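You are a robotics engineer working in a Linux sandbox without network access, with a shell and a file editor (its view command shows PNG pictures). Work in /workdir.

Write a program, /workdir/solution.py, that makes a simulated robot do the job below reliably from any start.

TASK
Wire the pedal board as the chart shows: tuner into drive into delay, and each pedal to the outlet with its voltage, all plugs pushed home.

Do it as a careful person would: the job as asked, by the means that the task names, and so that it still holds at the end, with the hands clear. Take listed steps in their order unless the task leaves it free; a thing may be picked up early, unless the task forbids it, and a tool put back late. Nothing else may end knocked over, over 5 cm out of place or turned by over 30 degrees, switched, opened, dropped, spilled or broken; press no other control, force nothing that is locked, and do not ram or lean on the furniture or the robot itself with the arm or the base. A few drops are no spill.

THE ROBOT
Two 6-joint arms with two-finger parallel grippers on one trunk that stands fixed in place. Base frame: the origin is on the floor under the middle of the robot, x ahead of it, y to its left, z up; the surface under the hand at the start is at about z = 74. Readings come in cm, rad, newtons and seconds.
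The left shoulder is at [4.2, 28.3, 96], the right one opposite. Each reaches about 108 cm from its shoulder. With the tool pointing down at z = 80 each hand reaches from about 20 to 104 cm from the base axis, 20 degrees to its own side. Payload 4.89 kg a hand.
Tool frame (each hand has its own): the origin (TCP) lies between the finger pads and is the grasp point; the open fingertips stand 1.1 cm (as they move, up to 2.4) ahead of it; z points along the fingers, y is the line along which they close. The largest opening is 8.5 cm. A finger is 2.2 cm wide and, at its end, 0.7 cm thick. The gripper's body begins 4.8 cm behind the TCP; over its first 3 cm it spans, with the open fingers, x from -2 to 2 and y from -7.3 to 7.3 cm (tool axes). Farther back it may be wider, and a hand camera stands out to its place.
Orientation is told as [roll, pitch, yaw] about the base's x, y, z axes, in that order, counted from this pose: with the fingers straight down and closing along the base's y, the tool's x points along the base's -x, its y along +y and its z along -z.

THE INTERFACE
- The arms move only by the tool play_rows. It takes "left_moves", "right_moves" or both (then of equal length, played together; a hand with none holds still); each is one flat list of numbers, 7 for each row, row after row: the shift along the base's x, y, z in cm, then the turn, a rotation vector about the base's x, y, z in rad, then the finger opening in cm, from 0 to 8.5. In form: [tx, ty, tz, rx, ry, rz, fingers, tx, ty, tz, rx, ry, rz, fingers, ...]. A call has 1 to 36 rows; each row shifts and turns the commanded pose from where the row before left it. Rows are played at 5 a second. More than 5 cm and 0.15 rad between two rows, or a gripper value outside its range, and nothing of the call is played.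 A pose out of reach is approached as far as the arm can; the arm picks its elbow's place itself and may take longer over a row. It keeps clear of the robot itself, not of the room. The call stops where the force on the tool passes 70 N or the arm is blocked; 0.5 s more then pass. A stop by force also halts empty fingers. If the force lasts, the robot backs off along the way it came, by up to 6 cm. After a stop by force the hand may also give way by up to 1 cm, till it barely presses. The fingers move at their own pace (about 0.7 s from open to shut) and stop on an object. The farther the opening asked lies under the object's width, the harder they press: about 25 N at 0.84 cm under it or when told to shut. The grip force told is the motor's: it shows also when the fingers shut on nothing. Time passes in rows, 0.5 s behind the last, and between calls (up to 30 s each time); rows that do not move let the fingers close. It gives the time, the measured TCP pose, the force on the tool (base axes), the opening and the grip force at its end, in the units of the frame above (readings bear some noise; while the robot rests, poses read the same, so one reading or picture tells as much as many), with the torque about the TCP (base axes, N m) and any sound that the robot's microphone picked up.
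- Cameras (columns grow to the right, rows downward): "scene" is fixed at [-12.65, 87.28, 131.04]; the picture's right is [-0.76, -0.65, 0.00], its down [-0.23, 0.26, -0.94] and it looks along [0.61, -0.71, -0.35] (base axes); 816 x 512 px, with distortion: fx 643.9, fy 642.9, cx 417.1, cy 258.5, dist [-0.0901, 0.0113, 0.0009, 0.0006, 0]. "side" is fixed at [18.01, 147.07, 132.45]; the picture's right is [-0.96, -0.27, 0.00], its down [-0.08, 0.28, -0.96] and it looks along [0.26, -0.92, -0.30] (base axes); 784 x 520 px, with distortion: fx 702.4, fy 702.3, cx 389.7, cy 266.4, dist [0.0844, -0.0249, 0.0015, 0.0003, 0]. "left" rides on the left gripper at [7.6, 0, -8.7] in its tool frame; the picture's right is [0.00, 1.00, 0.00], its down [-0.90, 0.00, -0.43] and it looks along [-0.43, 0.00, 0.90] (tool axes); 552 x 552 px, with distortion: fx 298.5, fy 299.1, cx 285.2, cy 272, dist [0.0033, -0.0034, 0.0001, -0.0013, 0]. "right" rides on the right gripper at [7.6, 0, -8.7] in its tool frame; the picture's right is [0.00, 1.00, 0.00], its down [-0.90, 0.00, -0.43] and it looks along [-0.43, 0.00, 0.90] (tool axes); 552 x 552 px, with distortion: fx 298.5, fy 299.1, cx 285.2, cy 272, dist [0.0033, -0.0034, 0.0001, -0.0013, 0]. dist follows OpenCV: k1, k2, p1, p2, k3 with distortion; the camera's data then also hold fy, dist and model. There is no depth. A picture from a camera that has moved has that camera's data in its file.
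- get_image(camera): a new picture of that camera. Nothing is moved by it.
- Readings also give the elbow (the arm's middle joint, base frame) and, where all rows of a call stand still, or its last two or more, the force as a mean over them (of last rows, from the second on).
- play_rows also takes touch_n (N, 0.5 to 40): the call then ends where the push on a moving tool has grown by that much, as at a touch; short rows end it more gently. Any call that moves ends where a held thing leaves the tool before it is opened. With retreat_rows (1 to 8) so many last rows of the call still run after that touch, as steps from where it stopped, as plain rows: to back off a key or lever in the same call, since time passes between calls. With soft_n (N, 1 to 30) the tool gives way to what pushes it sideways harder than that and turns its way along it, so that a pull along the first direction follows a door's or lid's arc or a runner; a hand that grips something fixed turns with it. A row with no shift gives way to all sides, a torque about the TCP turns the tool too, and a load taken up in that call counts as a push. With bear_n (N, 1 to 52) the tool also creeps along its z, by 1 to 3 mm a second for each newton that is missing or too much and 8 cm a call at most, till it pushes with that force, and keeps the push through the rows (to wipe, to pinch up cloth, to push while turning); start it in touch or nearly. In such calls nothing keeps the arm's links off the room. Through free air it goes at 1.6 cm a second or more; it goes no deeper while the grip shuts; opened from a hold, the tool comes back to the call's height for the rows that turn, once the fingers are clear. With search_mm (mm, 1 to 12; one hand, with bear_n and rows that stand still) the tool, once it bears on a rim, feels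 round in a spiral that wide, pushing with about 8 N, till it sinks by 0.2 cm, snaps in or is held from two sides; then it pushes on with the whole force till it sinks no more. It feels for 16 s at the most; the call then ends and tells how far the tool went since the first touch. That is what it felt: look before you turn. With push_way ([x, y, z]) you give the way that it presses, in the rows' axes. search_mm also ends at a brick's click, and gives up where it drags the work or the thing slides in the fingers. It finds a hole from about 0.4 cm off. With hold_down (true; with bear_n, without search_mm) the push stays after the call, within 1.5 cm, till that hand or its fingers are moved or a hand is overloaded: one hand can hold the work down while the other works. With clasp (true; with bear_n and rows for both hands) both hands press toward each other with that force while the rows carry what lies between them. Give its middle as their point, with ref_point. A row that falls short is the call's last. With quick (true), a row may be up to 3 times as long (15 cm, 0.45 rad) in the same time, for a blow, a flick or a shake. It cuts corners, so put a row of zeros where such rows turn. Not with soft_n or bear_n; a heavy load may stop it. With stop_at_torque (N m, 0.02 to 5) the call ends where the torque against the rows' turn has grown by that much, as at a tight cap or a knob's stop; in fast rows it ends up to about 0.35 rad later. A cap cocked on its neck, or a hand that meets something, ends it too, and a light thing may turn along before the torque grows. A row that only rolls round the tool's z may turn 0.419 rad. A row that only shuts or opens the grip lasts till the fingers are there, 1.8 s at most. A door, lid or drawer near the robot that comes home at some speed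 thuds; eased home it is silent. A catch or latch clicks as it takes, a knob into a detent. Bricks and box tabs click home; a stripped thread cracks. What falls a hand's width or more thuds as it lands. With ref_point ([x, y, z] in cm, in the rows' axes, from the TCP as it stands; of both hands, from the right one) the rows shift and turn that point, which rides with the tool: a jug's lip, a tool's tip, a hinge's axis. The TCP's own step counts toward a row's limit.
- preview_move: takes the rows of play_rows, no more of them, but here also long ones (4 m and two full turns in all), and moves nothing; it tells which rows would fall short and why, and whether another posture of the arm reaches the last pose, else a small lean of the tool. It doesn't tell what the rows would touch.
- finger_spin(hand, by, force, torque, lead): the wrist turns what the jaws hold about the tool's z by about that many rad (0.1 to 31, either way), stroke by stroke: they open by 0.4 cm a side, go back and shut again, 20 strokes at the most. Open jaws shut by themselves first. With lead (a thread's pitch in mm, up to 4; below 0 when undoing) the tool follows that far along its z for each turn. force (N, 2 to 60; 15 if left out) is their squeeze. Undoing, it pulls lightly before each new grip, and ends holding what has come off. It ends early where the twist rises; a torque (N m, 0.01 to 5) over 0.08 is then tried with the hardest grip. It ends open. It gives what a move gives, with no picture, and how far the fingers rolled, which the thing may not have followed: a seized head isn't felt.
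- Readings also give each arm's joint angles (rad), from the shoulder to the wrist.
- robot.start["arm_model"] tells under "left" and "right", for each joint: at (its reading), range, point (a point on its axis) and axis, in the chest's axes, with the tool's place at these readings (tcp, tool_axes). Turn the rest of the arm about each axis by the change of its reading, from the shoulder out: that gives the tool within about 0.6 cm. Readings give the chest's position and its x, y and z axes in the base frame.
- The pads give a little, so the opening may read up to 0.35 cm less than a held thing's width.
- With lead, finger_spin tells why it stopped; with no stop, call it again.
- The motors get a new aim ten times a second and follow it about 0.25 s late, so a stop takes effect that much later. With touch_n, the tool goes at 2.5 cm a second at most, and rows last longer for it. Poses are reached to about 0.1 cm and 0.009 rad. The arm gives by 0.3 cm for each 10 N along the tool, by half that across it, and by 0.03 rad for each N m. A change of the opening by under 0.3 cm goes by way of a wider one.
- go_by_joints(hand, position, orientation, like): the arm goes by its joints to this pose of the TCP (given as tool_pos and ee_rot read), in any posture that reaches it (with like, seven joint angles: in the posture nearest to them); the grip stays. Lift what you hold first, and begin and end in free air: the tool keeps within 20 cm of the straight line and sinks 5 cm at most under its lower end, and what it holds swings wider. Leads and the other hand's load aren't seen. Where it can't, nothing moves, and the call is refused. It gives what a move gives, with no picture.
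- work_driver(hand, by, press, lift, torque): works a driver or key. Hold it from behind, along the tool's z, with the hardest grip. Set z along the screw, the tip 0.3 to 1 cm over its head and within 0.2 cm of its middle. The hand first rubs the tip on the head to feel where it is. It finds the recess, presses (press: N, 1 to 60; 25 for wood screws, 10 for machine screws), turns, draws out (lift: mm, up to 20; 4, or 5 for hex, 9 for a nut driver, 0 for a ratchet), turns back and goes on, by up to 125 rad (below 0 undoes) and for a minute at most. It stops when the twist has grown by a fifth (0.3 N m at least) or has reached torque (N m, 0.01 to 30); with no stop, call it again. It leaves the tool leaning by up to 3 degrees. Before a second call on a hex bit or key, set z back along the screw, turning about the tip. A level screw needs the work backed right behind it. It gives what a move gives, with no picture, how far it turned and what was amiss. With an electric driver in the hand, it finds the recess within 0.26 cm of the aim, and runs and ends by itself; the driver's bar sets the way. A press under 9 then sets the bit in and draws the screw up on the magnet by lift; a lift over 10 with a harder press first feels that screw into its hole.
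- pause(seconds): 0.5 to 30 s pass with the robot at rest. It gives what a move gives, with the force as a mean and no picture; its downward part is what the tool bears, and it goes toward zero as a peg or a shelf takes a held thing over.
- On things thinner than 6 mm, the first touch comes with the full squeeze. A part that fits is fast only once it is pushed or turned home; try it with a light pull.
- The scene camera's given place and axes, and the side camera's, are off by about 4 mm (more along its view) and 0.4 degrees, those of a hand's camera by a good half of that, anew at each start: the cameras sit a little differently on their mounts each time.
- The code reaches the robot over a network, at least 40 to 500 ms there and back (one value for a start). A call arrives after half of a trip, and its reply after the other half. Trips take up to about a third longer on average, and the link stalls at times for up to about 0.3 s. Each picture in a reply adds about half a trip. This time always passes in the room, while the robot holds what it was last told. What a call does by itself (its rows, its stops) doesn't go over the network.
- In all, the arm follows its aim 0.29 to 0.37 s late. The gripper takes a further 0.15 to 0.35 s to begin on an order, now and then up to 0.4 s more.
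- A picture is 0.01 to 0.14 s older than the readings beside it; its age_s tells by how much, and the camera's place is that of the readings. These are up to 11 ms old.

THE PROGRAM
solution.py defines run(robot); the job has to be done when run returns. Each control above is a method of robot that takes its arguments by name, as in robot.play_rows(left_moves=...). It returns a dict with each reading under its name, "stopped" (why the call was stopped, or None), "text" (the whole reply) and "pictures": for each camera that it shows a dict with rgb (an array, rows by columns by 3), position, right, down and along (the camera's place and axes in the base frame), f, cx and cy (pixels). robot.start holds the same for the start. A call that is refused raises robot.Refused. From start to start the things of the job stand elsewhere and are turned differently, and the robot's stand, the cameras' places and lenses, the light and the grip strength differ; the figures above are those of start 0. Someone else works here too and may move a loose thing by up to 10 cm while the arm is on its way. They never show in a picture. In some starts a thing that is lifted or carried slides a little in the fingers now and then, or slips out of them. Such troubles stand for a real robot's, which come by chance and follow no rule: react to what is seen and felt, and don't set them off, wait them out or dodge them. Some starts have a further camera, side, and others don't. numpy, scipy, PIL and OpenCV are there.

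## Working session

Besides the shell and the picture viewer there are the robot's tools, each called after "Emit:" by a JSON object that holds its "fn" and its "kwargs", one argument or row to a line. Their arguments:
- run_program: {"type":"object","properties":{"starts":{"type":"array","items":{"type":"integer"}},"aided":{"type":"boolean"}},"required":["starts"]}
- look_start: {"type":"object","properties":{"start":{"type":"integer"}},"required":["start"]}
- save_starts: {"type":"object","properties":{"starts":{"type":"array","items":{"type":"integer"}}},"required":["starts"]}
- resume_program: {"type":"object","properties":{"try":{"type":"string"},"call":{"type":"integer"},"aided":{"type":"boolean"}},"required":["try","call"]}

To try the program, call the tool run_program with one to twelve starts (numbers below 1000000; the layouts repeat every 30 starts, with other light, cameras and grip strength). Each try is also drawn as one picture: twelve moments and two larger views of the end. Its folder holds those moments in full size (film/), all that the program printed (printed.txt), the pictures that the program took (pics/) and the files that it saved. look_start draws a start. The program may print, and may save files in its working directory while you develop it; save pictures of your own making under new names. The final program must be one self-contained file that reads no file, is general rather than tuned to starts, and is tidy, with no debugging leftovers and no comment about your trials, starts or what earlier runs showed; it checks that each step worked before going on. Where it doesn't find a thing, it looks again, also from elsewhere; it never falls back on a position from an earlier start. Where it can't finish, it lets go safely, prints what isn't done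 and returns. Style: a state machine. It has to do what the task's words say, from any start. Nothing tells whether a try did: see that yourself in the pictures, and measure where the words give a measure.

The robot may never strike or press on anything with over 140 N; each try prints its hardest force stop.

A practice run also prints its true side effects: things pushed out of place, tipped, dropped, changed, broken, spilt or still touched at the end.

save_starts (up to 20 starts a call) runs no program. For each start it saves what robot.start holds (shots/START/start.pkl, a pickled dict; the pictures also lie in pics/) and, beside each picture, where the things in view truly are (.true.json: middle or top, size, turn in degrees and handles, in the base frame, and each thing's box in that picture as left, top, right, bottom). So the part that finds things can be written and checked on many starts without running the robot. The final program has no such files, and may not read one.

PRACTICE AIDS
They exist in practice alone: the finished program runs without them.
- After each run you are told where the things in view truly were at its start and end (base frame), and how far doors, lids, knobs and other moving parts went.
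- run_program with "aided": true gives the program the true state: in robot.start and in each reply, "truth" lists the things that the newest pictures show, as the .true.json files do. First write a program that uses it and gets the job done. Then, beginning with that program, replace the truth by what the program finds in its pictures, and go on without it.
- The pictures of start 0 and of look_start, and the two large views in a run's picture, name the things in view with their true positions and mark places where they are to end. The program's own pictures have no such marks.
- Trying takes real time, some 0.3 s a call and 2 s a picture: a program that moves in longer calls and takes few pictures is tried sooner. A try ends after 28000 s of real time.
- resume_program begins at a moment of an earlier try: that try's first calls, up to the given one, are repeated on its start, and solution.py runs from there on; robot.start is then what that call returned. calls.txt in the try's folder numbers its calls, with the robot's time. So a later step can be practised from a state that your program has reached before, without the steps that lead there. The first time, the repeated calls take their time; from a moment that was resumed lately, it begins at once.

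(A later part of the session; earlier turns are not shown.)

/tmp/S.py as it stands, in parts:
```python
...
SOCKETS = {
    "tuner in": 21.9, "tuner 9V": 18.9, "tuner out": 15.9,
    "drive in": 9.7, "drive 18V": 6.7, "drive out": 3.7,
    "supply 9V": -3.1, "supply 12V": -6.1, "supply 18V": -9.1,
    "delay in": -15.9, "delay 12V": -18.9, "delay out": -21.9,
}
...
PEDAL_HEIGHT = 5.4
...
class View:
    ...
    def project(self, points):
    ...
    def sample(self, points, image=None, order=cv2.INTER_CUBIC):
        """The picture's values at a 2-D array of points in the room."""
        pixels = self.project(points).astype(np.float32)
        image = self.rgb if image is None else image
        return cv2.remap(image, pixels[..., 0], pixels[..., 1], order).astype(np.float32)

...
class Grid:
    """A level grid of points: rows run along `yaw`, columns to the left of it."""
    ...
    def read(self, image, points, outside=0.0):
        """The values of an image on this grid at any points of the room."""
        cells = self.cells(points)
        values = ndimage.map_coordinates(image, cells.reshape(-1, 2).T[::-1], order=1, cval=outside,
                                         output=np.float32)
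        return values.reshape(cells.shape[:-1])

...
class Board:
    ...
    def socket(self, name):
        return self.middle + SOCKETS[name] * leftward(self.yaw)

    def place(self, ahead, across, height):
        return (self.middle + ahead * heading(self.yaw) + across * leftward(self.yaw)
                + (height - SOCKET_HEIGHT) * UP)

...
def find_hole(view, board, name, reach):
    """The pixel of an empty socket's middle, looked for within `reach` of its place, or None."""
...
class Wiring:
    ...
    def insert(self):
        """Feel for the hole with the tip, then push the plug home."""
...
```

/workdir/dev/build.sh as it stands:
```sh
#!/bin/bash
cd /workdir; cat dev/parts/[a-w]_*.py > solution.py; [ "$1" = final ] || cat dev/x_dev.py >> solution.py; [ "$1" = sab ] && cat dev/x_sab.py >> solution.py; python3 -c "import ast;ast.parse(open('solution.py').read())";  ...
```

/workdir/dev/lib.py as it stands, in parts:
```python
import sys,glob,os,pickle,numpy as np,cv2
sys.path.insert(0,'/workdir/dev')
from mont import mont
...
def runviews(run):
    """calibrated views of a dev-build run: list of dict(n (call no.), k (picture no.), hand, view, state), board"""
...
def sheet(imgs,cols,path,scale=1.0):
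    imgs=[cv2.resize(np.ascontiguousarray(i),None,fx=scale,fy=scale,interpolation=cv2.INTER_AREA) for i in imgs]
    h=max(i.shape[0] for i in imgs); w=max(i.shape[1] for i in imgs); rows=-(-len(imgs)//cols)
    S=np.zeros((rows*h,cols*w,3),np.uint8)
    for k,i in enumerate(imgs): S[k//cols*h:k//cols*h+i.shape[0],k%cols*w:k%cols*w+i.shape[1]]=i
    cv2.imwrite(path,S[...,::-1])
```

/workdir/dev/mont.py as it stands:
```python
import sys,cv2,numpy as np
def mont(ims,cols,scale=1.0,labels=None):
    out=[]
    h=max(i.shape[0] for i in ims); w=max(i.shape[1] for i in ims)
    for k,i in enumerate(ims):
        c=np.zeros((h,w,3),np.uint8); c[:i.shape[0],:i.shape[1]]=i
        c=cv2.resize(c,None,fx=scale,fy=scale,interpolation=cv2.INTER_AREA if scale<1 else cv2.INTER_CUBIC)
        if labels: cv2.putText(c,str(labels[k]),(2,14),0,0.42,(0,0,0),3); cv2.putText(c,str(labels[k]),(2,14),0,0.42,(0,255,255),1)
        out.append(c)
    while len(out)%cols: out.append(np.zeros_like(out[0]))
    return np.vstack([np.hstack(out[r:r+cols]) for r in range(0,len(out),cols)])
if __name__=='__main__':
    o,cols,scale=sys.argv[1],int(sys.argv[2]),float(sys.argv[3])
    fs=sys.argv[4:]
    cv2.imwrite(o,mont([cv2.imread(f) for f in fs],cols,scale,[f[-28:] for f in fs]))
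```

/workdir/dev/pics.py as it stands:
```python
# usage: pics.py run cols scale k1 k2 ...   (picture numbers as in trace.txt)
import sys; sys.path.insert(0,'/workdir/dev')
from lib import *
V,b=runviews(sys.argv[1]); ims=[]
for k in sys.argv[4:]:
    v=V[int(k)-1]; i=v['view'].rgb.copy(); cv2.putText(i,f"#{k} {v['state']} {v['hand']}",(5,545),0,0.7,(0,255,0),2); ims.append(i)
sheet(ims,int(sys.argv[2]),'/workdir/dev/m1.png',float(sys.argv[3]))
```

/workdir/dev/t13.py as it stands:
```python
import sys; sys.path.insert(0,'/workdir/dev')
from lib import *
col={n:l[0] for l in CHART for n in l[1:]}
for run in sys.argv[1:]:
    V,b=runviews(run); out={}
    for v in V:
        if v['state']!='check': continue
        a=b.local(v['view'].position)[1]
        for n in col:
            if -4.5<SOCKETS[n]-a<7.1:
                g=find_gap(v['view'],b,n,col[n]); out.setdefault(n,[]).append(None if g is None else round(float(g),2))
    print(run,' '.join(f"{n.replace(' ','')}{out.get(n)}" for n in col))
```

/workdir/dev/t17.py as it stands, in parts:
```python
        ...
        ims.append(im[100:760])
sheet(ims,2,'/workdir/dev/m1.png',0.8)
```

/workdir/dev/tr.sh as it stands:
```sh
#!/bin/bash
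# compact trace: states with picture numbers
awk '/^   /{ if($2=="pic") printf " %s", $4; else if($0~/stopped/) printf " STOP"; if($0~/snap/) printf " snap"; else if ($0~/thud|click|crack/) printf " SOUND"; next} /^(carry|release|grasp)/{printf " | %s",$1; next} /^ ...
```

```bash
cd /workdir; cat > dev/t18.py <<'E'
import sys; sys.path.insert(0,'/workdir/dev')
from lib import *
runs={}
for r in sorted(glob.glob('/workdir/runs/00[5-8]_start*')): runs[int(r.split('start')[1])%30]=os.path.basename(r)
ims=[]
for n,r in sorted(runs.items()):
    V,b=runviews(r); row=[]
    for v,span in((V[6],(0,26)),(V[10],(-26,0))):
        g=Grid(b.place(0,0,PEDAL_HEIGHT),b.yaw,(0,2.6),span,0.06); row.append(np.uint8(np.clip(v['view'].sample(g.points),0,255))[::-1,::-1])
    if V[6]['hand']=='right': print('order',r)
    i=np.ascontiguousarray(np.hstack(row)); cv2.putText(i,str(n),(2,20),0,0.6,(0,255,0),2); ims.append(i)
sheet(ims,2,'/workdir/dev/m1.png',1.0)
E
OMP_NUM_THREADS=1 python3 dev/t18.py
```

```text
(no output)
```

View /workdir/dev/m1.png

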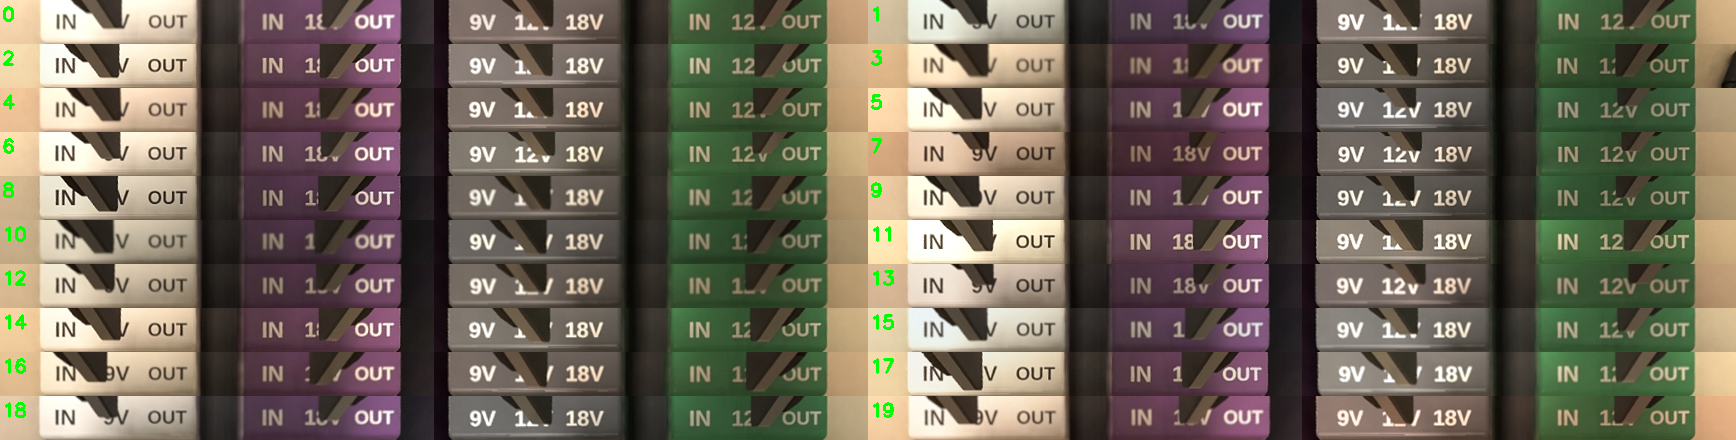

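```bash
cd /workdir; grep -n -A22 "insert t=.*delay in" runs/008_start40/trace.txt | cut -c1-220; grep -n -A14 "^tow t=.*supply 12V" runs/008_start40/trace.txt | cut -c1-220; OMP_NUM_THREADS=1 python3 dev/t13.py 008_start41 008_start43 008_start33 008_start37 008_start46 008_start49 008_start38 008_start45; dev/build.sh sab
```

```text
123:insert t=170.9 delay in blue [54.9 -7.6] yaw -0.80 sc 1.01 sure 4.8 seat [-0.09  0.07  0.05] drop 1.75
124-   92 r [65.46, -13.86, 78.77] -0.00 F[0.1, 0.1, 0.2] w1.39  
125-   93 r [66.9, -13.92, 78.85] 0.01 F[-7.85, -0.83, 2.28] w1.39  
126-   94 r [69.94, -13.83, 79.05] 0.01 F[-14.53, 0.37, 3.74] w1.37 snap 
127-release t=178.8 delay in blue [54.9 -7.6] yaw -0.80 sc 1.01 sure 4.8
128-   95 r [69.93, -13.83, 79.05] 0.01 F[-6.0, 1.3, 4.8] w1.37  
129-   96 r [69.93, -13.83, 79.06] 0.01 F[-0.12, 0.07, 0.18] w2.25  
130-   97 r [69.92, -13.93, 83.85] 0.01 F[0.0, 0.3, -0.9] w2.25  
131-## delay in: home
132-choose t=182.8 
133-   98 r [56.48, 0.65, 101.82] 0.00 F[-0.2, 0.8, -0.1] w8.53  
134-   99 pic right #27 
135-inspect t=185.0 supply 18V black [63.1 -3.6] yaw -0.27 sc 1.01 sure 1.0
136-   100 r [63.5, -3.9, 86.97] -0.27 F[0.5, 0.4, 0.3] w8.53  
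137-   101 pic right #28 
138-grasp t=191.3 supply 18V black [63.2 -3.5] yaw -0.26 sc 1.05 sure 1.0
139-   102 r [61.56, -3.1, 83.1] -0.26 F[-0.06, 0.12, -0.35] w1.83  
140-   103 r [61.69, -3.01, 76.47] -0.26 F[0.08, 0.03, -0.11] w1.83  
141-   104 r [61.67, -3.12, 76.47] -0.26 F[0.4, 0.1, 0.3] w1.15  
142-carry t=200.1 supply 18V black [63.2 -3.5] yaw -0.26 sc 1.05 sure 1.0
143-   105 r [60.84, -7.05, 82.1] 0.01 F[-0.8, -0.2, -0.8] w1.15  
144-   106 pic right #29 
145-insert t=202.1 supply 18V black [63.2 -3.5] yaw -0.26 sc 1.05 sure 1.0 seat [0. 0. 0.] drop 1.90
201:tow t=282.3 supply 12V black [ 67.6 -14.2] yaw 0.00 sc 0.74 sure 1.0
202-   146 r [65.22, -13.92, 87.1] 0.04 F[-0.7, -0.3, 0.1] w8.51  
203-   147 pic right #39 
204-   148 r [59.71, -13.94, 83.06] 0.04 F[-0.01, -0.13, -0.2] w1.19  
205-   149 r [59.77, -14.09, 76.42] 0.04 F[0.35, 0.13, 5.92] w1.19  
206-   150 r [59.78, -14.09, 76.41] 0.04 F[-0.45, 0.03, 7.85] w0.29  
207-   151 r [57.67, -17.15, 76.53] 0.04 F[0.0, 1.2, 0.0] w0.29  
208-   152 r [57.67, -17.15, 76.53] 0.04 F[0.6, 0.4, -0.2] w2.07  
209-   153 r [57.65, -17.2, 83.94] 0.04 F[0.0, -0.1, 0.0] w2.07  
210-choose t=301.8 
211-   154 r [56.75, -22.25, 101.8] 0.00 F[0.0, 0.6, 0.0] w8.52  
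212-   155 pic right #40 
213-inspect t=303.6 supply 12V black [ 66.6 -15.9] yaw 0.05 sc 0.99 sure 1.0
214-   156 r [67.03, -15.88, 86.83] 0.05 F[0.4, 0.2, -0.2] w8.52  
215-   157 pic right #41 
008_start41 tunerout[0.0] drivein[0.0] driveout[-0.03] delayin[-0.03] drive18V[-0.01] supply18V[-0.01] supply12V[-0.07] delay12V[-0.07] tuner9V[-0.01] supply9V[-0.01]
008_start43 tunerout[0.0] drivein[0.0] driveout[0.0] delayin[-0.03] drive18V[-0.01] supply18V[-0.04] supply12V[-0.04] delay12V[-0.04] tuner9V[-0.04] supply9V[-0.01]
008_start33 tunerout[-0.06] drivein[-0.06] driveout[-0.06] delayin[-0.03] drive18V[-0.04] supply18V[-0.04] supply12V[-0.04] delay12V[-0.01] tuner9V[-0.07] supply9V[-0.04]
008_start37 tunerout[-0.03] drivein[-0.03] driveout[0.0] delayin[-0.03] drive18V[-0.04] supply18V[-0.01] supply12V[-0.04] delay12V[-0.07] tuner9V[-0.01] supply9V[-0.04]
008_start46 tunerout[0.0] drivein[0.0] driveout[0.0] delayin[0.0] drive18V[-0.04] supply18V[-0.01] supply12V[-0.01] delay12V[-0.04] tuner9V[-0.04] supply9V[-0.01]
008_start49 tunerout[-0.03] drivein[-0.03] driveout[-0.03] delayin[-0.03] drive18V[-0.07] supply18V[-0.01] supply12V[-0.04] delay12V[-0.04] tuner9V[-0.04] supply9V[-0.04]
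008_start38 tunerout[-0.03] drivein[0.0] driveout[0.0] delayin[0.0] drive18V[-0.04] supply18V[-0.01] supply12V[-0.04] delay12V[-0.04] tuner9V[-0.01] supply9V[-0.04]
008_start45 tunerout[-0.03] drivein[-0.06] driveout[-0.03] delayin[-0.03] drive18V[-0.07] supply18V[-0.01] supply12V[-0.04] delay12V[-0.04] tuner9V[-0.04] supply9V[-0.01]
1466 solution.py
```

Emit:
{"fn": "run_program", "kwargs": {
  "starts": [30,31,34,36,44]
}}

```text
start 30: the program ran to its end; ended at 797 s after 400 calls; force stops 0; side effects: none; picture: runs/009_start30/film.png
truly, at the start (base frame, cm): red patch lead middle [49.1, 3.3, 74.3]; jack plug middle [59.0, 11.4, 74.7], turned -73.0 degrees; jack plug middle [61.9, 2.2, 74.7], turned -73.0 degrees; blue patch lead middle [47.7, -23.5, 74.3]; jack plug middle [59.8, -19.3, 74.7], turned -92.0 degrees; jack plug middle [59.3, -28.9, 74.7], turned -92.0 degrees; power lead middle [56.1, 24.9, 74.2]; power plug middle [65.8, 31.8, 74.6], turned -78.0 degrees; power plug middle [67.7, 22.4, 74.6], turned -78.0 degrees; power lead middle [52.3, -9.5, 74.2]; power plug middle [62.6, -3.5, 74.6], turned -84.0 degrees; power plug middle [63.6, -13.1, 74.6], turned -84.0 degrees; power lead middle [50.8, -44.8, 74.2]; power plug middle [56.4, -34.3, 74.6], turned -52.0 degrees; power plug middle [62.3, -41.9, 74.6], turned -52.0 degrees
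truly, at the end (base frame, cm): red patch lead middle [59.0, 4.8, 75.7]; jack plug middle [70.7, 8.0, 77.4], turned -90.0 degrees; jack plug middle [70.7, 1.8, 77.4], turned -90.0 degrees; blue patch lead middle [59.9, -13.9, 75.6]; jack plug middle [70.7, -4.2, 77.4], turned -90.0 degrees; jack plug middle [70.7, -23.8, 77.4], turned -90.0 degrees; power lead middle [60.3, 0.1, 76.6]; power plug middle [70.0, 11.0, 77.5], turned -89.0 degrees; power plug middle [70.0, -11.0, 77.3], turned -90.0 degrees; power lead middle [61.3, -11.3, 76.7]; power plug middle [70.1, -17.0, 77.4], turned 90.0 degrees; power plug middle [70.1, -1.2, 77.4], turned -90.0 degrees; power lead middle [59.5, -20.5, 75.7]; power plug middle [70.1, -14.0, 77.4], turned -89.0 degrees; power plug middle [70.1, -26.8, 77.4], turned -89.0 degrees
All ten plugs are home.
797.0 {'choose': 23, 'grasp': 15, 'insert': 12, 'set_down': 3, 'uncover': 4, 'tow': 2, 'press': 4, 'verify': 6}

start 31: the program ran to its end; ended at 581 s after 331 calls; force stops 0; side effects: none; picture: runs/009_start31/film.png
truly, at the start (base frame, cm): red patch lead middle [50.2, 16.0, 74.3]; jack plug middle [62.1, 20.8, 74.7], turned -90.0 degrees; jack plug middle [62.1, 11.1, 74.7], turned -90.0 degrees; blue patch lead middle [53.0, -0.9, 74.4]; jack plug middle [65.1, 3.0, 74.7], turned -94.0 degrees; jack plug middle [64.4, -6.7, 74.7], turned -94.0 degrees; power lead middle [55.4, 31.0, 74.2]; power plug middle [63.2, 40.0, 74.6], turned -65.0 degrees; power plug middle [67.3, 31.3, 74.6], turned -65.0 degrees; power lead middle [49.5, -5.8, 74.2]; power plug middle [60.4, -1.0, 74.6], turned -89.0 degrees; power plug middle [60.3, -10.6, 74.6], turned -90.0 degrees; power lead middle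 [53.8, -32.1, 74.2]; power plug middle [60.2, -22.1, 74.6], turned -56.0 degrees; power plug middle [65.5, -30.1, 74.6], turned -56.0 degrees
truly, at the end (base frame, cm): red patch lead middle [59.0, 14.7, 75.7]; jack plug middle [70.7, 18.0, 77.4], turned -90.0 degrees; jack plug middle [70.7, 11.8, 77.4], turned -90.0 degrees; blue patch lead middle [60.1, -2.6, 75.9]; jack plug middle [70.7, 5.8, 77.4], turned -90.0 degrees; jack plug middle [70.7, -13.8, 77.4], turned -91.0 degrees; power lead middle [60.4, 10.4, 76.2]; power plug middle [70.1, 21.0, 77.4], turned -92.0 degrees; power plug middle [70.1, -1.0, 77.4], turned -90.0 degrees; power lead middle [59.8, -0.5, 75.9]; power plug middle [70.1, 8.8, 77.4], turned -90.0 degrees; power plug middle [70.0, -7.0, 77.5], turned -90.0 degrees; power lead middle [59.5, -10.2, 75.7]; power plug middle [70.1, -4.0, 77.4], turned -90.0 degrees; power plug middle [70.1, -16.8, 77.3], turned -90.0 degrees
All ten plugs are home.
580.9 {'choose': 19, 'grasp': 15, 'set_down': 3, 'insert': 12, 'verify': 4, 'press': 3, 'uncover': 2, 'tow': 2}

start 34: the program ran to its end; ended at 844 s after 391 calls; force stops 0; side effects: none; picture: runs/009_start34/film.png
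truly, at the start (base frame, cm): red patch lead middle [66.5, 4.6, 74.4]; jack plug middle [76.9, 12.0, 74.7], turned -77.0 degrees; jack plug middle [79.2, 2.6, 74.7], turned -77.0 degrees; blue patch lead middle [66.8, -13.8, 74.3]; jack plug middle [78.5, -8.6, 74.7], turned -88.0 degrees; jack plug middle [78.8, -18.2, 74.7], turned -88.0 degrees; power lead middle [56.3, 16.1, 73.7]; power plug middle [61.7, 26.7, 74.6], turned -52.0 degrees; power plug middle [67.7, 19.2, 74.6], turned -52.0 degrees; power lead middle [66.6, 2.5, 74.2]; power plug middle [77.6, 6.8, 74.6], turned -92.0 degrees; power plug middle [77.2, -2.8, 74.6], turned -92.0 degrees; power lead middle [62.7, -32.4, 74.2]; power plug middle [70.6, -23.5, 74.6], turned -66.0 degrees; power plug middle [74.6, -32.2, 74.6], turned -66.0 degrees
truly, at the end (base frame, cm): red patch lead middle [74.0, 14.8, 75.7]; jack plug middle [85.7, 18.0, 77.4], turned -90.0 degrees; jack plug middle [85.7, 11.8, 77.4], turned -90.0 degrees; blue patch lead middle [74.8, -3.8, 75.8]; jack plug middle [85.7, 5.8, 77.4], turned -90.0 degrees; jack plug middle [85.7, -13.8, 77.4], turned -90.0 degrees; power lead middle [75.6, 10.0, 76.4]; power plug middle [85.1, 21.0, 77.4], turned -90.0 degrees; power plug middle [85.0, -1.0, 77.5], turned -90.0 degrees; power lead middle [74.8, 0.3, 75.4]; power plug middle [85.1, 8.7, 77.3], turned -88.0 degrees; power plug middle [85.1, -7.0, 77.4], turned -90.0 degrees; power lead middle [74.5, -10.1, 75.7]; power plug middle [85.1, -4.0, 77.4], turned -90.0 degrees; power plug middle [85.1, -16.8, 77.4], turned -90.0 degrees
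All ten plugs are home.
843.8 {'choose': 23, 'grasp': 16, 'insert': 13, 'set_down': 4, 'uncover': 4, 'tow': 4, 'verify': 4, 'press': 3}

start 36: the program ran to its end; ended at 753 s after 378 calls; force stops 0; side effects: none; picture: runs/009_start36/film.png
truly, at the start (base frame, cm): red patch lead middle [47.0, -1.0, 74.4]; jack plug middle [59.0, 3.4, 74.7], turned -92.0 degrees; jack plug middle [58.6, -6.2, 74.7], turned -91.0 degrees; blue patch lead middle [46.9, -18.1, 74.5]; jack plug middle [59.7, -17.9, 74.7], turned -111.0 degrees; jack plug middle [56.3, -26.8, 74.7], turned -111.0 degrees; power lead middle [48.1, 22.6, 74.2]; power plug middle [58.5, 28.2, 74.6], turned -85.0 degrees; power plug middle [59.3, 18.7, 74.6], turned -85.0 degrees; power lead middle [48.2, -10.1, 74.2]; power plug middle [57.0, -2.1, 74.6], turned -74.0 degrees; power plug middle [59.9, -11.3, 74.6], turned -72.0 degrees; power lead middle [54.1, -23.2, 74.2]; power plug middle [65.9, -23.0, 74.6], turned -113.0 degrees; power plug middle [62.3, -31.8, 74.6], turned -113.0 degrees
truly, at the end (base frame, cm): red patch lead middle [59.0, 5.0, 75.7]; jack plug middle [70.7, 8.0, 77.4], turned -89.0 degrees; jack plug middle [70.7, 1.8, 77.4], turned -90.0 degrees; blue patch lead middle [59.9, -14.1, 75.8]; jack plug middle [70.7, -4.2, 77.4], turned -90.0 degrees; jack plug middle [70.7, -23.8, 77.4], turned -90.0 degrees; power lead middle [60.4, 0.1, 76.2]; power plug middle [70.1, 11.0, 77.4], turned -90.0 degrees; power plug middle [70.0, -11.0, 77.5], turned -91.0 degrees; power lead middle [59.7, -9.3, 75.5]; power plug middle [70.1, -1.2, 77.4], turned -89.0 degrees; power plug middle [70.1, -17.0, 77.4], turned -90.0 degrees; power lead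 middle [59.5, -20.9, 75.6]; power plug middle [70.1, -14.0, 77.4], turned -90.0 degrees; power plug middle [70.1, -26.8, 77.4], turned -90.0 degrees
All ten plugs are home.
752.5 {'choose': 20, 'grasp': 15, 'insert': 12, 'press': 4, 'set_down': 3, 'uncover': 2, 'tow': 2, 'verify': 6}

start 44: the program ran to its end; ended at 599 s after 332 calls; force stops 0; side effects: none; picture: runs/009_start44/film.png
truly, at the start (base frame, cm): red patch lead middle [53.5, 6.8, 74.4]; jack plug middle [65.7, 10.6, 74.7], turned -95.0 degrees; jack plug middle [64.9, 1.1, 74.7], turned -95.0 degrees; blue patch lead middle [62.2, -17.2, 74.3]; jack plug middle [71.7, -8.6, 74.7], turned -70.0 degrees; jack plug middle [75.0, -17.7, 74.7], turned -70.0 degrees; power lead middle [65.0, 35.2, 74.2]; power plug middle [76.9, 35.4, 74.6], turned -113.0 degrees; power plug middle [73.2, 26.5, 74.6], turned -113.0 degrees; power lead middle [58.1, 2.5, 74.2]; power plug middle [69.2, 6.6, 74.6], turned -93.0 degrees; power plug middle [68.7, -3.0, 74.6], turned -93.0 degrees; power lead middle [59.6, -31.7, 74.2]; power plug middle [70.3, -26.6, 74.6], turned -89.0 degrees; power plug middle [70.5, -36.2, 74.6], turned -89.0 degrees
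truly, at the end (base frame, cm): red patch lead middle [70.2, 11.8, 75.8]; jack plug middle [80.7, 18.0, 77.4], turned -90.0 degrees; jack plug middle [80.7, 11.8, 77.4], turned -90.0 degrees; blue patch lead middle [69.8, -3.8, 75.8]; jack plug middle [80.7, 5.8, 77.4], turned -90.0 degrees; jack plug middle [80.7, -13.8, 77.4], turned -90.0 degrees; power lead middle [70.4, 10.1, 76.0]; power plug middle [80.1, 21.0, 77.4], turned -90.0 degrees; power plug middle [80.0, -1.0, 77.4], turned -91.0 degrees; power lead middle [69.7, 0.4, 75.5]; power plug middle [80.1, 8.8, 77.4], turned -90.0 degrees; power plug middle [80.1, -7.0, 77.4], turned -90.0 degrees; power lead middle [69.5, -10.2, 75.8]; power plug middle [80.1, -4.0, 77.5], turned -90.0 degrees; power plug middle [80.1, -16.8, 77.4], turned -90.0 degrees
All ten plugs are home.
598.7 {'choose': 19, 'grasp': 15, 'set_down': 3, 'insert': 12, 'uncover': 2, 'tow': 2, 'press': 3, 'verify': 4}
```

```bash
cd /workdir; for r in 30 31; do dev/tr.sh 009_start$r | cut -c1-420 | sed 's/ sc [0-9.]* sure [0-9.]*//g; s/t=[0-9.]*//g'; done; OMP_NUM_THREADS=1 python3 dev/t13.py 009_start30 009_start31 009_start34 009_start36 009_start44
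```

```text
 | find_board   #1 #2 | find_sockets   #3 | measure_sockets   #4 #5 #6 #7 #8 #9 #10 #11 #12 #13 #14 #15 #16 #17 #18 #19
choose   #20 | inspect  drive in red [62.7 2.4] yaw 0.29 #21 | grasp | carry #22 | insert drop 1.76 snap | release | ## SAB tug drive in | ## drive in: home
choose   #23 | inspect  tuner out red [59.9 12.7] yaw 0.47 #24 | grasp | carry | ## SAB droplift tuner out
choose   #25 | inspect  tuner out red [59.8 15.1] yaw 0.77 #26 | grasp | carry #27 | insert drop 1.76 snap | release | ## tuner out: home
choose   #28 | inspect  drive out blue [ 60.6 -19.3] yaw -0.04 #29 | grasp | carry #30 | insert drop 1.81 | ## SAB dropinsert drive out | set_down  drive out blue [ 60.6 -19.3] yaw -0.04
choose   #31 | inspect  delay in blue [ 60.1 -29.3] yaw -0.68 #32 | grasp | carry | ## SAB doubt delay in | set_down  delay in blue [ 60.  -29.1] yaw -0.68
choose   #33 | inspect  delay in blue [ 62.3 -24. ] yaw -0.09 #34 | grasp | carry #35 | insert drop 1.75 snap | release | ## delay in: home
choose   #36 | inspect  drive out blue [58.2 -0.8] yaw 1.03 #37 | uncover #38
choose   #39 | inspect  drive out blue [62.5 -4.5] yaw 0.86 #40 | uncover #41 STOP
choose   #42 | inspect  drive out blue [ 67.2 -16.2] yaw 0.20 #43 | tow #44
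choose   #45 | inspect  drive out blue [ 58.5 -18.7] yaw 0.54 #46 | uncover #47
choose   #48 | inspect  drive out blue [ 53.7 -17.9] yaw 1.04 #49 | grasp | carry #50 | insert seat [0.09 0.07 0.01] drop 1.77 snap | release | ## drive out: home
choose   #51 | inspect  drive 18V black [ 59.8 -22.4] yaw 0.68 #52 | uncover | tow #53 STOP
choose   #54 | inspect  drive 18V black [ 60.2 -23.9] yaw 0.91 #55 | grasp | carry #56 | insert seat [-0.19 -0.03  0.01] drop 1.90 | ## SAB shallow drive 18V snap | release | ## drive 18V: home
choose   #57 | inspect  supply 18V black [ 55.4 -22.9] yaw -1.19 #58 | grasp | carry #59 | insert drop 1.97 snap | release | ## SAB pull supply 18V | press  supply 18V black [ 71.5 -17. ] yaw -0.00 | set_down  supply 18V black [ 71.5 -17. ] yaw -0.00
choose   #60 | inspect  supply 18V black [ 64. -17.3] yaw -0.24 #61 | grasp | carry #62 | insert drop 1.89 snap | release | ## supply 18V: home
choose   #63 | inspect  supply 12V black [ 57.6 -33.6] yaw 0.63 #64 | grasp | carry #65 | insert seat [-0.16 -0.02  0.01] drop 1.91 snap | release | ## SAB deaf supply 12V | verify  supply 12V black [ 57.8 -33.7] yaw 0.63 #66 | press  supply 12V black [ 71.4 -14. ] yaw -0.00 | release | verify  supply 12V black [ 71.4 -14. ] yaw -0.00 sc 1
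choose   #68 | inspect  delay 12V black [ 63.1 -41.9] yaw -0.97 #69 | grasp | carry #70 | insert drop 1.91 snap | release | ## delay 12V: home
choose   #71 | inspect  supply 9V black [69.3 22.9] yaw 0.24 #72 | grasp | carry #73 | insert drop 1.91 | ## SAB shallow supply 9V snap | release | ## supply 9V: home
choose   #74 | inspect  tuner 9V black [61. 18.2] yaw 0.98 #75 | grasp | carry | ## SAB dropcarry tuner 9V
choose   #76 | inspect  tuner 9V black [61. 13.2] yaw 0.85 #77 | grasp | carry #78 | insert drop 1.90 snap | release | ## tuner 9V: home
choose   | check   #79 #80 #81 #82 | verify  drive in red [71.5  1.8] yaw -0.00 #83 | press  drive in red [71.5  1.8] yaw -0.00 | release | verify  drive in red [71.5  1.8] yaw -0.00 #84 | ## drive in: home
choose   | check   #85 #86 #87 #88 | verify  delay in blue [ 71.5 -23.8] yaw -0.00 #89 | press  delay in blue [ 71.5 -23.8] yaw -0.00 STOP | release | verify  delay in blue [ 71.5 -23.8] yaw -0.00 #90 | ## delay in: home
choose   | check   #91 #92 #93 #94 | finish   | ## All ten plugs are home.
 | find_board   #1 #2 | find_sockets   #3 | measure_sockets   #4 #5 #6 #7 #8 #9 #10 #11
choose   #12 | inspect  drive in red [62.9 11.1] yaw -0.01 #13 | grasp | carry | ## SAB doubt drive in | set_down  drive in red [62.9 11.1] yaw 0.00
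choose   #14 | inspect  drive in red [62.4 11.7] yaw 0.00 #15 | grasp | carry #16 | insert drop 1.79 snap | release | ## drive in: home
choose   #17 | inspect  tuner out red [63.1 21.4] yaw 0.14 #18 | grasp | carry #19 | insert drop 1.80 snap | release | ## SAB tug tuner out | ## tuner out: home
choose   #20 | inspect  delay in blue [65.3 -6.7] yaw -0.06 #21 | grasp | carry #22 | insert drop 1.78 | ## SAB shallow delay in STOP snap | release | ## delay in: home
choose   #23 | inspect  drive out blue [66. 3.2] yaw 0.33 #24 | grasp | carry #25 | insert drop 1.92 snap | release | ## SAB deaf drive out | verify  drive out blue [65.9  3. ] yaw 0.32 #26 | press  drive out blue [71.5  5.8] yaw -0.00 STOP | release | verify  drive out blue [71.5  5.8] yaw -0.00 #27 | ## drive out: home
choose   #28 | inspect  drive 18V black [61.8 -1. ] yaw 0.03 #29 | grasp | carry #30 | insert drop 2.09 snap | release | ## drive 18V: home
choose   #31 | inspect  supply 18V black [ 60.6 -11. ] yaw -0.32 #32 | uncover | tow #33
choose   #34 | inspect  supply 18V black [ 60. -13.2] yaw -0.38 #35 | grasp | carry | ## SAB dropcarry supply 18V
choose   #36 | inspect  supply 18V black [63.6 -8.5] yaw -0.07 #37 | grasp | carry #38 | insert drop 2.00 snap | release | ## supply 18V: home
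choose   #39 | inspect  supply 12V black [ 61.3 -21.2] yaw 0.60 #40 | grasp STOP | carry | ## SAB droplift supply 12V
choose   #41 | inspect  supply 12V black [ 61.5 -21.1] yaw 0.59 #42 | grasp | carry #43 | insert drop 1.92 snap | release | ## supply 12V: home
choose   #44 | inspect  delay 12V black [ 66.5 -30.2] yaw -0.77 #45 | grasp | carry #46 | insert drop 2.06 | ## SAB shallow delay 12V STOP snap | release | ## delay 12V: home
choose   #47 | inspect  supply 9V black [68.7 31.9] yaw 0.47 #48 | grasp | carry #49 | insert drop 1.96 | ## SAB dropinsert supply 9V | set_down  supply 9V black [68.6 32. ] yaw 0.47
choose   #50 | inspect  tuner 9V black [60.6 31.7] yaw 1.21 #51 | grasp | carry #52 | insert drop 1.91 snap | release | ## SAB pull tuner 9V | press  tuner 9V black [71.5 21. ] yaw -0.00 | set_down  tuner 9V black [71.5 21. ] yaw -0.00
choose   #53 | inspect  tuner 9V black [65. 23.2] yaw 0.23 #54 | grasp | carry #55 | insert drop 1.92 snap | release | ## tuner 9V: home
choose   #56 | inspect  supply 9V black [61.2 -3.8] yaw -0.68 #57 | uncover | tow #58
choose   #59 | inspect  supply 9V black [52.4 3.2] yaw -1.16 #60 | grasp | carry #61 | insert drop 1.92 snap | release | ## supply 9V: home
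choose   | check   #62 #63 #64 #65 | verify  tuner out red [71.5 18. ] yaw -0.00 #66 | press  tuner out red [71.5 18. ] yaw -0.00 STOP | release | verify  tuner out red [71.5 18. ] yaw -0.00 #67 | ## tuner out: home
choose   | check   #68 #69 #70 #71 | finish   | ## All ten plugs are home.
009_start30 tunerout[-0.06, -0.06, -0.06] drivein[-0.06, -0.03, -0.03] driveout[-0.03, 0.0, 0.0] delayin[0.0, -0.09, 0.03] drive18V[-0.04, -0.01, -0.01] supply18V[0.02, -0.07, -0.01] supply12V[-0.04, -0.01, -0.01] delay12V[-0.01, -0.01, -0.01] tuner9V[-0.01, -0.01, -0.01] supply9V[-0.01, -0.01, 0.02]
009_start31 tunerout[-0.03, 0.0] drivein[0.0, -0.03] driveout[0.0, 0.0] delayin[0.0, 0.0] drive18V[-0.01, -0.04] supply18V[-0.01, 0.02] supply12V[-0.04, -0.01] delay12V[0.02, 0.02] tuner9V[-0.01, 0.02] supply9V[-0.01, -0.04]
009_start34 tunerout[-0.12, -0.06] drivein[-0.12, -0.03] driveout[-0.03, -0.03] delayin[0.0, 0.03] drive18V[-0.1, -0.04] supply18V[-0.01, 0.05] supply12V[-0.01, -0.01] delay12V[-0.04, 0.02] tuner9V[-0.04, -0.01] supply9V[-0.07, -0.04]
009_start36 tunerout[-0.06, 0.03, -0.03] drivein[0.03, 0.12, 0.06, 0.0] driveout[-0.03, -0.03, 0.03] delayin[-0.03, -0.03, -0.09] drive18V[-0.07, 0.05, -0.01, -0.01] supply18V[-0.01, -0.01, -0.1] supply12V[-0.01, -0.01, -0.01] delay12V[-0.01, -0.01, -0.07] tuner9V[-0.01, -0.01, -0.01] supply9V[-0.04, -0.04, 0.02]
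009_start44 tunerout[0.0, -0.03] drivein[0.0, 0.0] driveout[-0.03, 0.03] delayin[-0.03, 0.0] drive18V[-0.01, -0.07] supply18V[-0.04, -0.01] supply12V[-0.04, -0.01, -0.07] delay12V[-0.07, -0.04] tuner9V[-0.01, -0.01] supply9V[0.02, 0.08, -0.01]
```

```bash
cd /workdir; for r in 30 31; do awk '/^(press|release)/{p=1} /^(choose|verify|check|set_down|finish)/{p=0} /^press/{q=1} /^(choose|verify|check|set_down|finish)/{q=0} q{print}' runs/009_start$r/trace.txt | cut -c1-170; done
```

```text
press t=490.5 supply 18V black [ 71.5 -17. ] yaw -0.00 sc 1.05 sure 3.6
   233 r [69.84, -17.11, 87.01] -0.00 F[0.1, -0.3, 0.7] w8.49  
   234 r [70.0, -17.05, 83.06] -0.00 F[0.2, -0.01, -0.38] w1.84  
   235 r [69.91, -17.02, 79.18] -0.00 F[0.16, 0.03, 0.08] w1.84  
   236 r [69.92, -17.03, 79.16] 0.00 F[1.1, -1.3, 1.9] w1.11  
   237 r [67.43, -16.97, 79.15] 0.00 F[-0.7, 0.1, 1.0] w1.11 pop 
press t=569.2 supply 12V black [ 71.4 -14. ] yaw -0.00 sc 1.03 sure 1.0
   274 r [69.91, -13.95, 86.88] 0.00 F[-1.0, 0.6, 0.1] w8.51  
   275 r [69.88, -14.04, 82.67] 0.00 F[0.45, 0.07, -0.22] w1.86  
   276 r [69.79, -14.07, 79.24] 0.00 F[0.03, 0.22, -0.29] w1.86  
   277 r [69.83, -14.0, 79.26] -0.00 F[-2.1, 0.3, 0.9] w1.09  
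   278 r [69.87, -14.0, 79.28] -0.00 F[-22.04, -1.7, 4.9] w1.09  
   279 r [69.94, -14.02, 79.27] -0.00 F[-29.32, -1.84, 5.7] w1.09  
release t=580.3 supply 12V black [ 71.4 -14. ] yaw -0.00 sc 1.03 sure 1.0
   280 r [69.89, -14.02, 79.23] -0.00 F[-5.0, 0.4, 0.1] w1.09  
   281 r [69.89, -14.03, 79.24] -0.00 F[-0.02, 0.15, 0.13] w1.94  
   282 r [69.99, -14.17, 84.01] -0.00 F[0.3, -0.2, 0.5] w1.94  
press t=724.8 drive in red [71.5  1.8] yaw -0.00 sc 0.00 sure 1.0
   355 l [69.63, 1.74, 87.06] 0.00 F[0.3, 0.1, 0.0] w8.52  
   356 l [69.66, 1.89, 83.04] 0.00 F[0.31, -0.18, -0.17] w2.16  
   357 l [69.67, 1.86, 79.12] 0.00 F[0.15, 0.06, 0.16] w2.16  
   358 l [69.66, 1.82, 79.13] -0.00 F[0.1, -2.1, 0.0] w1.43  
   359 l [69.7, 1.77, 79.14] -0.00 F[-17.26, 0.58, 4.87] w1.43  
   360 l [69.77, 1.77, 79.1] -0.00 F[-23.61, 2.36, 6.37] w1.43  
   361 l [70.07, 1.78, 78.99] -0.00 F[-24.63, 0.84, 5.85] w1.43  
   362 l [70.33, 1.77, 78.95] -0.00 F[-25.18, 1.92, 4.85] w1.33  
release t=739.2 drive in red [71.5  1.8] yaw -0.00 sc 0.00 sure 1.0
   363 l [70.31, 1.78, 78.92] -0.00 F[-0.8, -3.0, -0.3] w1.33  
   364 l [70.39, 1.88, 79.04] 0.01 F[-1.15, -0.22, -0.16] w2.19  
   365 l [70.47, 1.94, 83.93] 0.01 F[-0.6, 0.5, -0.4] w2.26  
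press t=761.2 delay in blue [ 71.5 -23.8] yaw -0.00 sc 0.00 sure 1.0
   378 r [69.58, -23.98, 86.96] -0.00 F[0.9, -1.1, 0.3] w8.52  
   379 r [69.44, -23.78, 82.89] -0.00 F[0.42, 0.34, -0.39] w2.1  
   380 r [69.59, -23.73, 78.86] -0.00 F[-0.04, 0.14, -0.03] w2.1  
   381 r [69.59, -23.8, 78.87] 0.00 F[-0.5, -3.1, 0.1] w1.4  
   382 r [69.64, -23.8, 78.89] 0.00 F[-20.74, -3.06, 3.83] w1.37  stopped in row 4 (right hand): the force on the tool changed by as much as was asked; the commanded pose
   383 r [69.64, -23.8, 78.89] 0.00 F[-7.91, -1.67, 1.17] w1.37  
   384 r [69.67, -23.79, 78.89] 0.00 F[-18.35, -2.77, 3.68] w1.37  
   385 r [69.81, -23.79, 78.83] 0.00 F[-24.39, -1.41, 4.19] w1.37  
   386 r [70.13, -23.81, 78.78] 0.00 F[-24.64, -1.81, 2.61] w1.37  
release t=776.5 delay in blue [ 71.5 -23.8] yaw -0.00 sc 0.00 sure 1.0
   387 r [70.09, -23.83, 78.74] 0.00 F[-3.5, 0.3, -0.5] w1.37  
   388 r [70.2, -23.83, 78.86] 0.00 F[-0.4, 0.58, -0.21] w2.19  
   389 r [70.26, -23.67, 83.99] 0.00 F[0.2, -0.7, -0.2] w2.19  
press t=169.3 drive out blue [71.5  5.8] yaw -0.00 sc 0.99 sure 4.7
   100 l [69.73, 5.62, 87.0] 0.00 F[0.0, 0.4, 0.6] w8.49  
   101 l [69.54, 5.66, 83.0] 0.00 F[0.15, 0.06, 0.21] w2.13  
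   102 l [69.58, 5.79, 79.05] 0.00 F[-0.08, 0.33, -0.14] w2.13  
   103 l [69.58, 5.78, 79.06] 0.00 F[-0.6, 0.3, -0.3] w1.35  
   104 l [69.61, 5.77, 79.08] 0.00 F[-21.21, 3.07, 3.84] w1.39  stopped in row 4 (left hand): the force on the tool changed by as much as was asked; the commanded pose no
   105 l [69.61, 5.76, 79.09] 0.00 F[-12.1, 1.98, 2.18] w1.37  
   106 l [69.63, 5.75, 79.09] 0.00 F[-19.68, 4.39, 3.93] w1.42  
   107 l [69.69, 5.75, 79.06] 0.00 F[-28.35, 6.32, 5.01] w1.42  
release t=181.8 drive out blue [71.5  5.8] yaw -0.00 sc 0.99 sure 4.7
   108 l [69.68, 5.74, 78.98] 0.00 F[-8.8, 3.5, 0.5] w1.42  
   109 l [69.68, 5.74, 78.98] 0.00 F[-0.22, 0.03, -0.15] w2.2  
   110 l [69.77, 5.78, 83.87] 0.00 F[0.6, 0.0, 0.1] w2.2  
press t=443.0 tuner 9V black [71.5 21. ] yaw -0.00 sc 1.04 sure 1.0
   249 l [69.86, 20.99, 86.96] -0.00 F[-0.5, -0.4, 0.1] w8.54  
   250 l [69.81, 21.16, 82.88] 0.01 F[0.39, 0.13, -0.16] w1.83  
   251 l [69.91, 20.88, 79.25] 0.01 F[0.23, 0.44, -0.11] w1.83  
   252 l [69.93, 20.97, 79.23] -0.00 F[-0.3, 2.0, 0.1] w1.18  
   253 l [67.29, 20.85, 79.35] -0.00 F[1.1, 0.6, -0.3] w1.18 pop 
press t=550.7 tuner out red [71.5 18. ] yaw -0.00 sc 0.00 sure 1.0
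   310 l [69.46, 18.02, 87.07] 0.00 F[0.1, 0.4, -0.6] w8.52  
   311 l [69.57, 17.89, 82.76] 0.00 F[0.16, -0.09, -0.2] w2.15  
   312 l [69.59, 17.89, 78.94] 0.00 F[-0.28, 0.04, -0.3] w2.15  
   313 l [69.56, 17.96, 78.94] 0.00 F[0.0, 3.0, -0.3] w1.37  
   314 l [69.59, 17.98, 78.96] 0.00 F[-21.57, 3.16, 5.42] w1.37  stopped in row 4 (left hand): the force on the tool changed by as much as was asked; the commanded pose n
   315 l [69.6, 17.97, 78.97] 0.00 F[-11.91, 2.35, 2.43] w1.37  
   316 l [69.61, 17.97, 78.96] 0.00 F[-19.03, 2.43, 5.64] w1.37  
   317 l [69.67, 17.97, 78.92] 0.00 F[-26.14, 1.32, 6.83] w1.37  
release t=563.1 tuner out red [71.5 18. ] yaw -0.00 sc 0.00 sure 1.0
   318 l [69.65, 17.97, 78.87] 0.00 F[-7.1, 0.8, 0.2] w1.37  
   319 l [69.65, 17.97, 78.88] 0.00 F[-0.26, -0.16, -0.02] w2.23  
   320 l [69.89, 17.97, 84.09] 0.00 F[-0.4, 0.1, -0.2] w2.23  
```

```bash
cd /workdir; grep -l pop runs/00[5-8]*/trace.txt; python3 - <<'E'
import re,glob,numpy as np
for f in sorted(glob.glob('/workdir/runs/00[78]*/trace.txt')):
    L=open(f).read().split('\n'); out=[]
    for i,l in enumerate(L):
        if l.startswith('release'):
            m=re.search(r'F\[(\S+), (\S+), (\S+)\]',L[i-1]); m2=re.search(r'F\[(\S+), (\S+), (\S+)\]',L[i+1])
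            out.append(f"{-float(m.group(1)):.0f}/{float(m.group(3)):.0f}{'*' if 'stopped' in L[i-1] else ''}")
    print(f.split('/')[3],' '.join(out))
E
grep -n -B1 -A12 "^tow t=3[67].*supply 9V" runs/007_start10/trace.txt | cut -c1-200 | head -30
```

```text
007_start10 17/4 16/3 21/2* 16/3 23/4 18/2 16/2 19/5 16/5 16/-1
007_start11 16/4 15/3 19/5 21/5 12/1 22/7 23/7 19/5 15/2 18/4
007_start13 18/4 18/4 18/2 17/2 20/3 19/5 18/4 21/6 23/3 16/3
007_start14 15/4 20/4 19/4 20/4 18/3 17/3 19/4 15/3 16/1 18/3
007_start15 14/1 20/6 18/4 14/2 18/4 19/4 18/2 16/2 13/1 19/5
007_start16 16/3 20/4 14/4 18/5 18/7 19/3 22/8 17/4 18/4 14/0
007_start18 14/1 19/4 11/2 21/3 15/3 17/3 15/3 17/3 15/2 21/4
007_start5 19/2 17/2 22/4* 19/3 11/-2 14/1 20/4 15/2 20/4 17/1
007_start6 18/3 15/3 17/4 14/4 16/4 14/4 14/4 18/3 13/3 14/3
007_start7 14/4 14/3 17/1 20/7 18/2 21/2 17/2 16/-0 19/2 17/4
008_start33 19/4 18/4 22/5* 17/4 19/5 19/5 16/2 20/4 19/5 13/1
008_start37 16/4 18/4 16/3 18/4 15/4 18/4 15/3 15/4 15/2 17/3
008_start38 12/3 16/3 15/3 15/3 17/3 16/2 13/0 19/2 13/1 16/2
008_start40 18/3 16/0 16/4 15/4 20/4 17/4 19/4 16/4 18/5 15/1
008_start41 17/4 14/4 17/4 15/5 23/5 24/5 16/4 19/4 14/3 22/3
008_start42 15/2 18/4 21/4 19/1 18/4 22/5 18/4 21/5 17/4 14/5
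008_start43 16/3 19/5 15/4 18/4 22/4 18/3 19/4 16/3 21/4 16/3
008_start45 17/4 17/4 20/5 19/4 16/6 17/4 18/4 20/4 14/1 14/1
008_start46 14/1 15/2 14/2 13/1 16/4 15/4 18/3 15/5 15/1 16/2
008_start49 17/3 18/3 16/1 17/2 17/2 19/6 18/1 15/3 16/1 18/2
288-uncover t=365.6 supply 9V black [67.6 18.7] yaw -0.03 sc 0.84 sure 2.9
289:tow t=365.6 supply 9V black [67.6 18.7] yaw -0.03 sc 0.84 sure 2.9
290-   209 l [55.8, 17.04, 86.86] -0.56 F[0.4, 0.7, 1.1] w8.54  
291-   210 pic left #54 
292-   211 l [52.42, 19.08, 82.75] -0.55 F[-0.1, -0.13, -0.26] w1.19  
293-   212 l [52.43, 19.22, 76.44] -0.55 F[-2.0, 1.52, 5.57] w1.19  stopped in row 16 (left hand): the force on the tool changed by as much as was asked; the commanded pose now lies on the row's line,
294-   213 l [52.43, 19.22, 76.43] -0.55 F[0.36, -0.24, 0.03] w0.27  
295-   214 l [48.27, 26.48, 76.79] -0.24 F[3.4, 0.0, -0.1] w0.27  stopped in row 21 (left hand): the force on the tool changed by as much as was asked; the commanded pose now lies on the row's line, a
296-   215 l [48.42, 26.44, 76.85] -0.24 F[1.1, -0.63, 0.1] w1.47  
297-   216 l [48.42, 26.5, 83.93] -0.23 F[2.2, -0.3, -0.4] w1.47  
298-choose t=386.0 
299-   217 l [56.21, 19.84, 101.79] 0.00 F[1.4, -0.1, 0.5] w8.52  
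300-   218 pic left #55 
301-   219 l [56.2, 37.81, 102.03] 0.00 F[0.3, -0.8, 1.1] w8.52  
```

```bash
cd /workdir; cat > dev/t19.py <<'E'
# hole detections per calibration view, with the final calibration
import sys; sys.path.insert(0,'/workdir/dev')
from lib import *
for run in sys.argv[1:]:
    V,b=runviews(run); out=[]
    for v in V:
        if v['state']!='measure_sockets': continue
        H={n:find_hole(v['view'],b,n,0.35) for n in SOCKETS}; H={n:p for n,p in H.items() if p is not None}
        m=[np.linalg.norm(v['view'].project(b.socket(n))-p) for n,p in H.items()]
        out.append(f"{v['hand'][0]}{len(H)}({sum(x<0.8 for x in m)})")
    print(run,np.round(b.middle,2),' '.join(out),flush=True)
E
OMP_NUM_THREADS=1 python3 dev/t19.py $(cd runs; ls -d 00[789]_*) ; python3 dev/pics.py 009_start30 4 0.8 4 5 6 7 8 9 10 11
```

```text
007_start10 [71.46  2.08 77.38] l8(8) l4(4) l4(4) l5(5) r7(7) r4(4) r4(4) r6(6)
007_start11 [76.46  2.09 77.38] l8(8) l4(4) l4(4) l6(6) r7(7) r4(4) r4(4) r6(6)
007_start13 [86.45  2.08 77.38] l6(6) l2(2) l2(2) l5(5) r7(7) r3(3) r3(3) r3(3)
007_start14 [81.47  2.11 77.39] l8(8) l4(4) l3(3) l6(6) r7(7) r3(3) r4(4) r5(5)
007_start15 [66.47  2.08 77.41] l8(8) l4(4) l3(3) l6(6) r7(7) r3(3) r4(4) r5(5)
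007_start16 [71.47  2.09 77.42] l4(4) l1(1) l2(2) l3(3) r8(8) r4(4) r4(4) r5(5)
007_start18 [81.46 -2.9  77.4 ] l8(8) l4(4) l3(3) l4(4) r7(7) r3(3) r4(4) r5(5)
007_start5 [76.46  2.1  77.4 ] l8(8) l3(3) l4(4) l6(6) r7(7) r3(3) r3(3) r4(4)
007_start6 [71.46 -7.91 77.38] l8(8) l4(4) l2(2) l4(4) r7(7) r3(3) r3(3) r4(4)
007_start7 [76.47  2.1  77.41] l8(8) l4(4) l4(4) l6(6) r6(6) r2(2) r3(3) r6(6)
008_start33 [71.47  2.06 77.4 ] l8(8) l4(4) l4(4) l6(6) r6(6) r3(3) r4(4) r5(5)
008_start37 [76.46  2.11 77.38] l8(8) l3(3) l3(3) l4(4) r7(7) r3(3) r3(3) r3(3)
008_start38 [66.46  2.1  77.39] l5(5) l3(3) l2(2) l4(4) r7(7) r4(4) r4(4) r6(6)
008_start40 [71.49  2.08 77.42] l8(8) l4(4) l4(4) l6(6) r8(8) r4(4) r4(4) r6(6)
008_start41 [76.48  2.1  77.42] l7(7) l4(4) l2(2) l6(6) r6(6) r2(2) r4(4) r5(5)
008_start42 [76.49 -2.95 77.4 ] l8(8) l4(3) l4(4) l5(5) r7(7) r3(3) r4(4) r4(4)
008_start43 [86.46  2.08 77.37] l8(8) l3(3) l3(3) l4(4) r7(7) r3(3) r3(3) r4(4)
008_start45 [66.46  2.08 77.4 ] l8(8) l4(4) l4(4) l6(6) r8(8) r3(3) r4(4) r4(4)
008_start46 [71.47  2.08 77.39] l8(8) l4(3) l4(4) l5(5) r8(8) r4(4) r4(4) r6(6)
008_start49 [81.47 -2.88 77.43] l8(8) l4(4) l4(4) l5(1) r8(8) r4(4) r4(4) r6(6)
009_start30 [71.45 -7.91 77.38] l4(4) l3(3) l0(0) l0(0) r8(8) r5(5) r4(4) r4(4) r9(9) r5(5) r3(3) r4(4) l6(6) l3(3) l2(2) l1(1)
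009_start31 [71.45  2.09 77.35] l8(8) l3(3) l3(3) l4(4) r7(7) r3(3) r3(3) r4(4)
009_start34 [86.47  2.11 77.42] l8(8) l4(4) l4(4) l6(6) r8(8) r4(4) r3(3) r4(4)
009_start36 [71.46 -7.9  77.35] l8(8) l4(4) l3(3) l5(5) r5(5) r2(2) r3(3) r4(4)
009_start44 [81.48  2.09 77.39] l8(8) l4(4) l4(3) l6(6) r8(8) r4(4) r4(4) r6(6)
```

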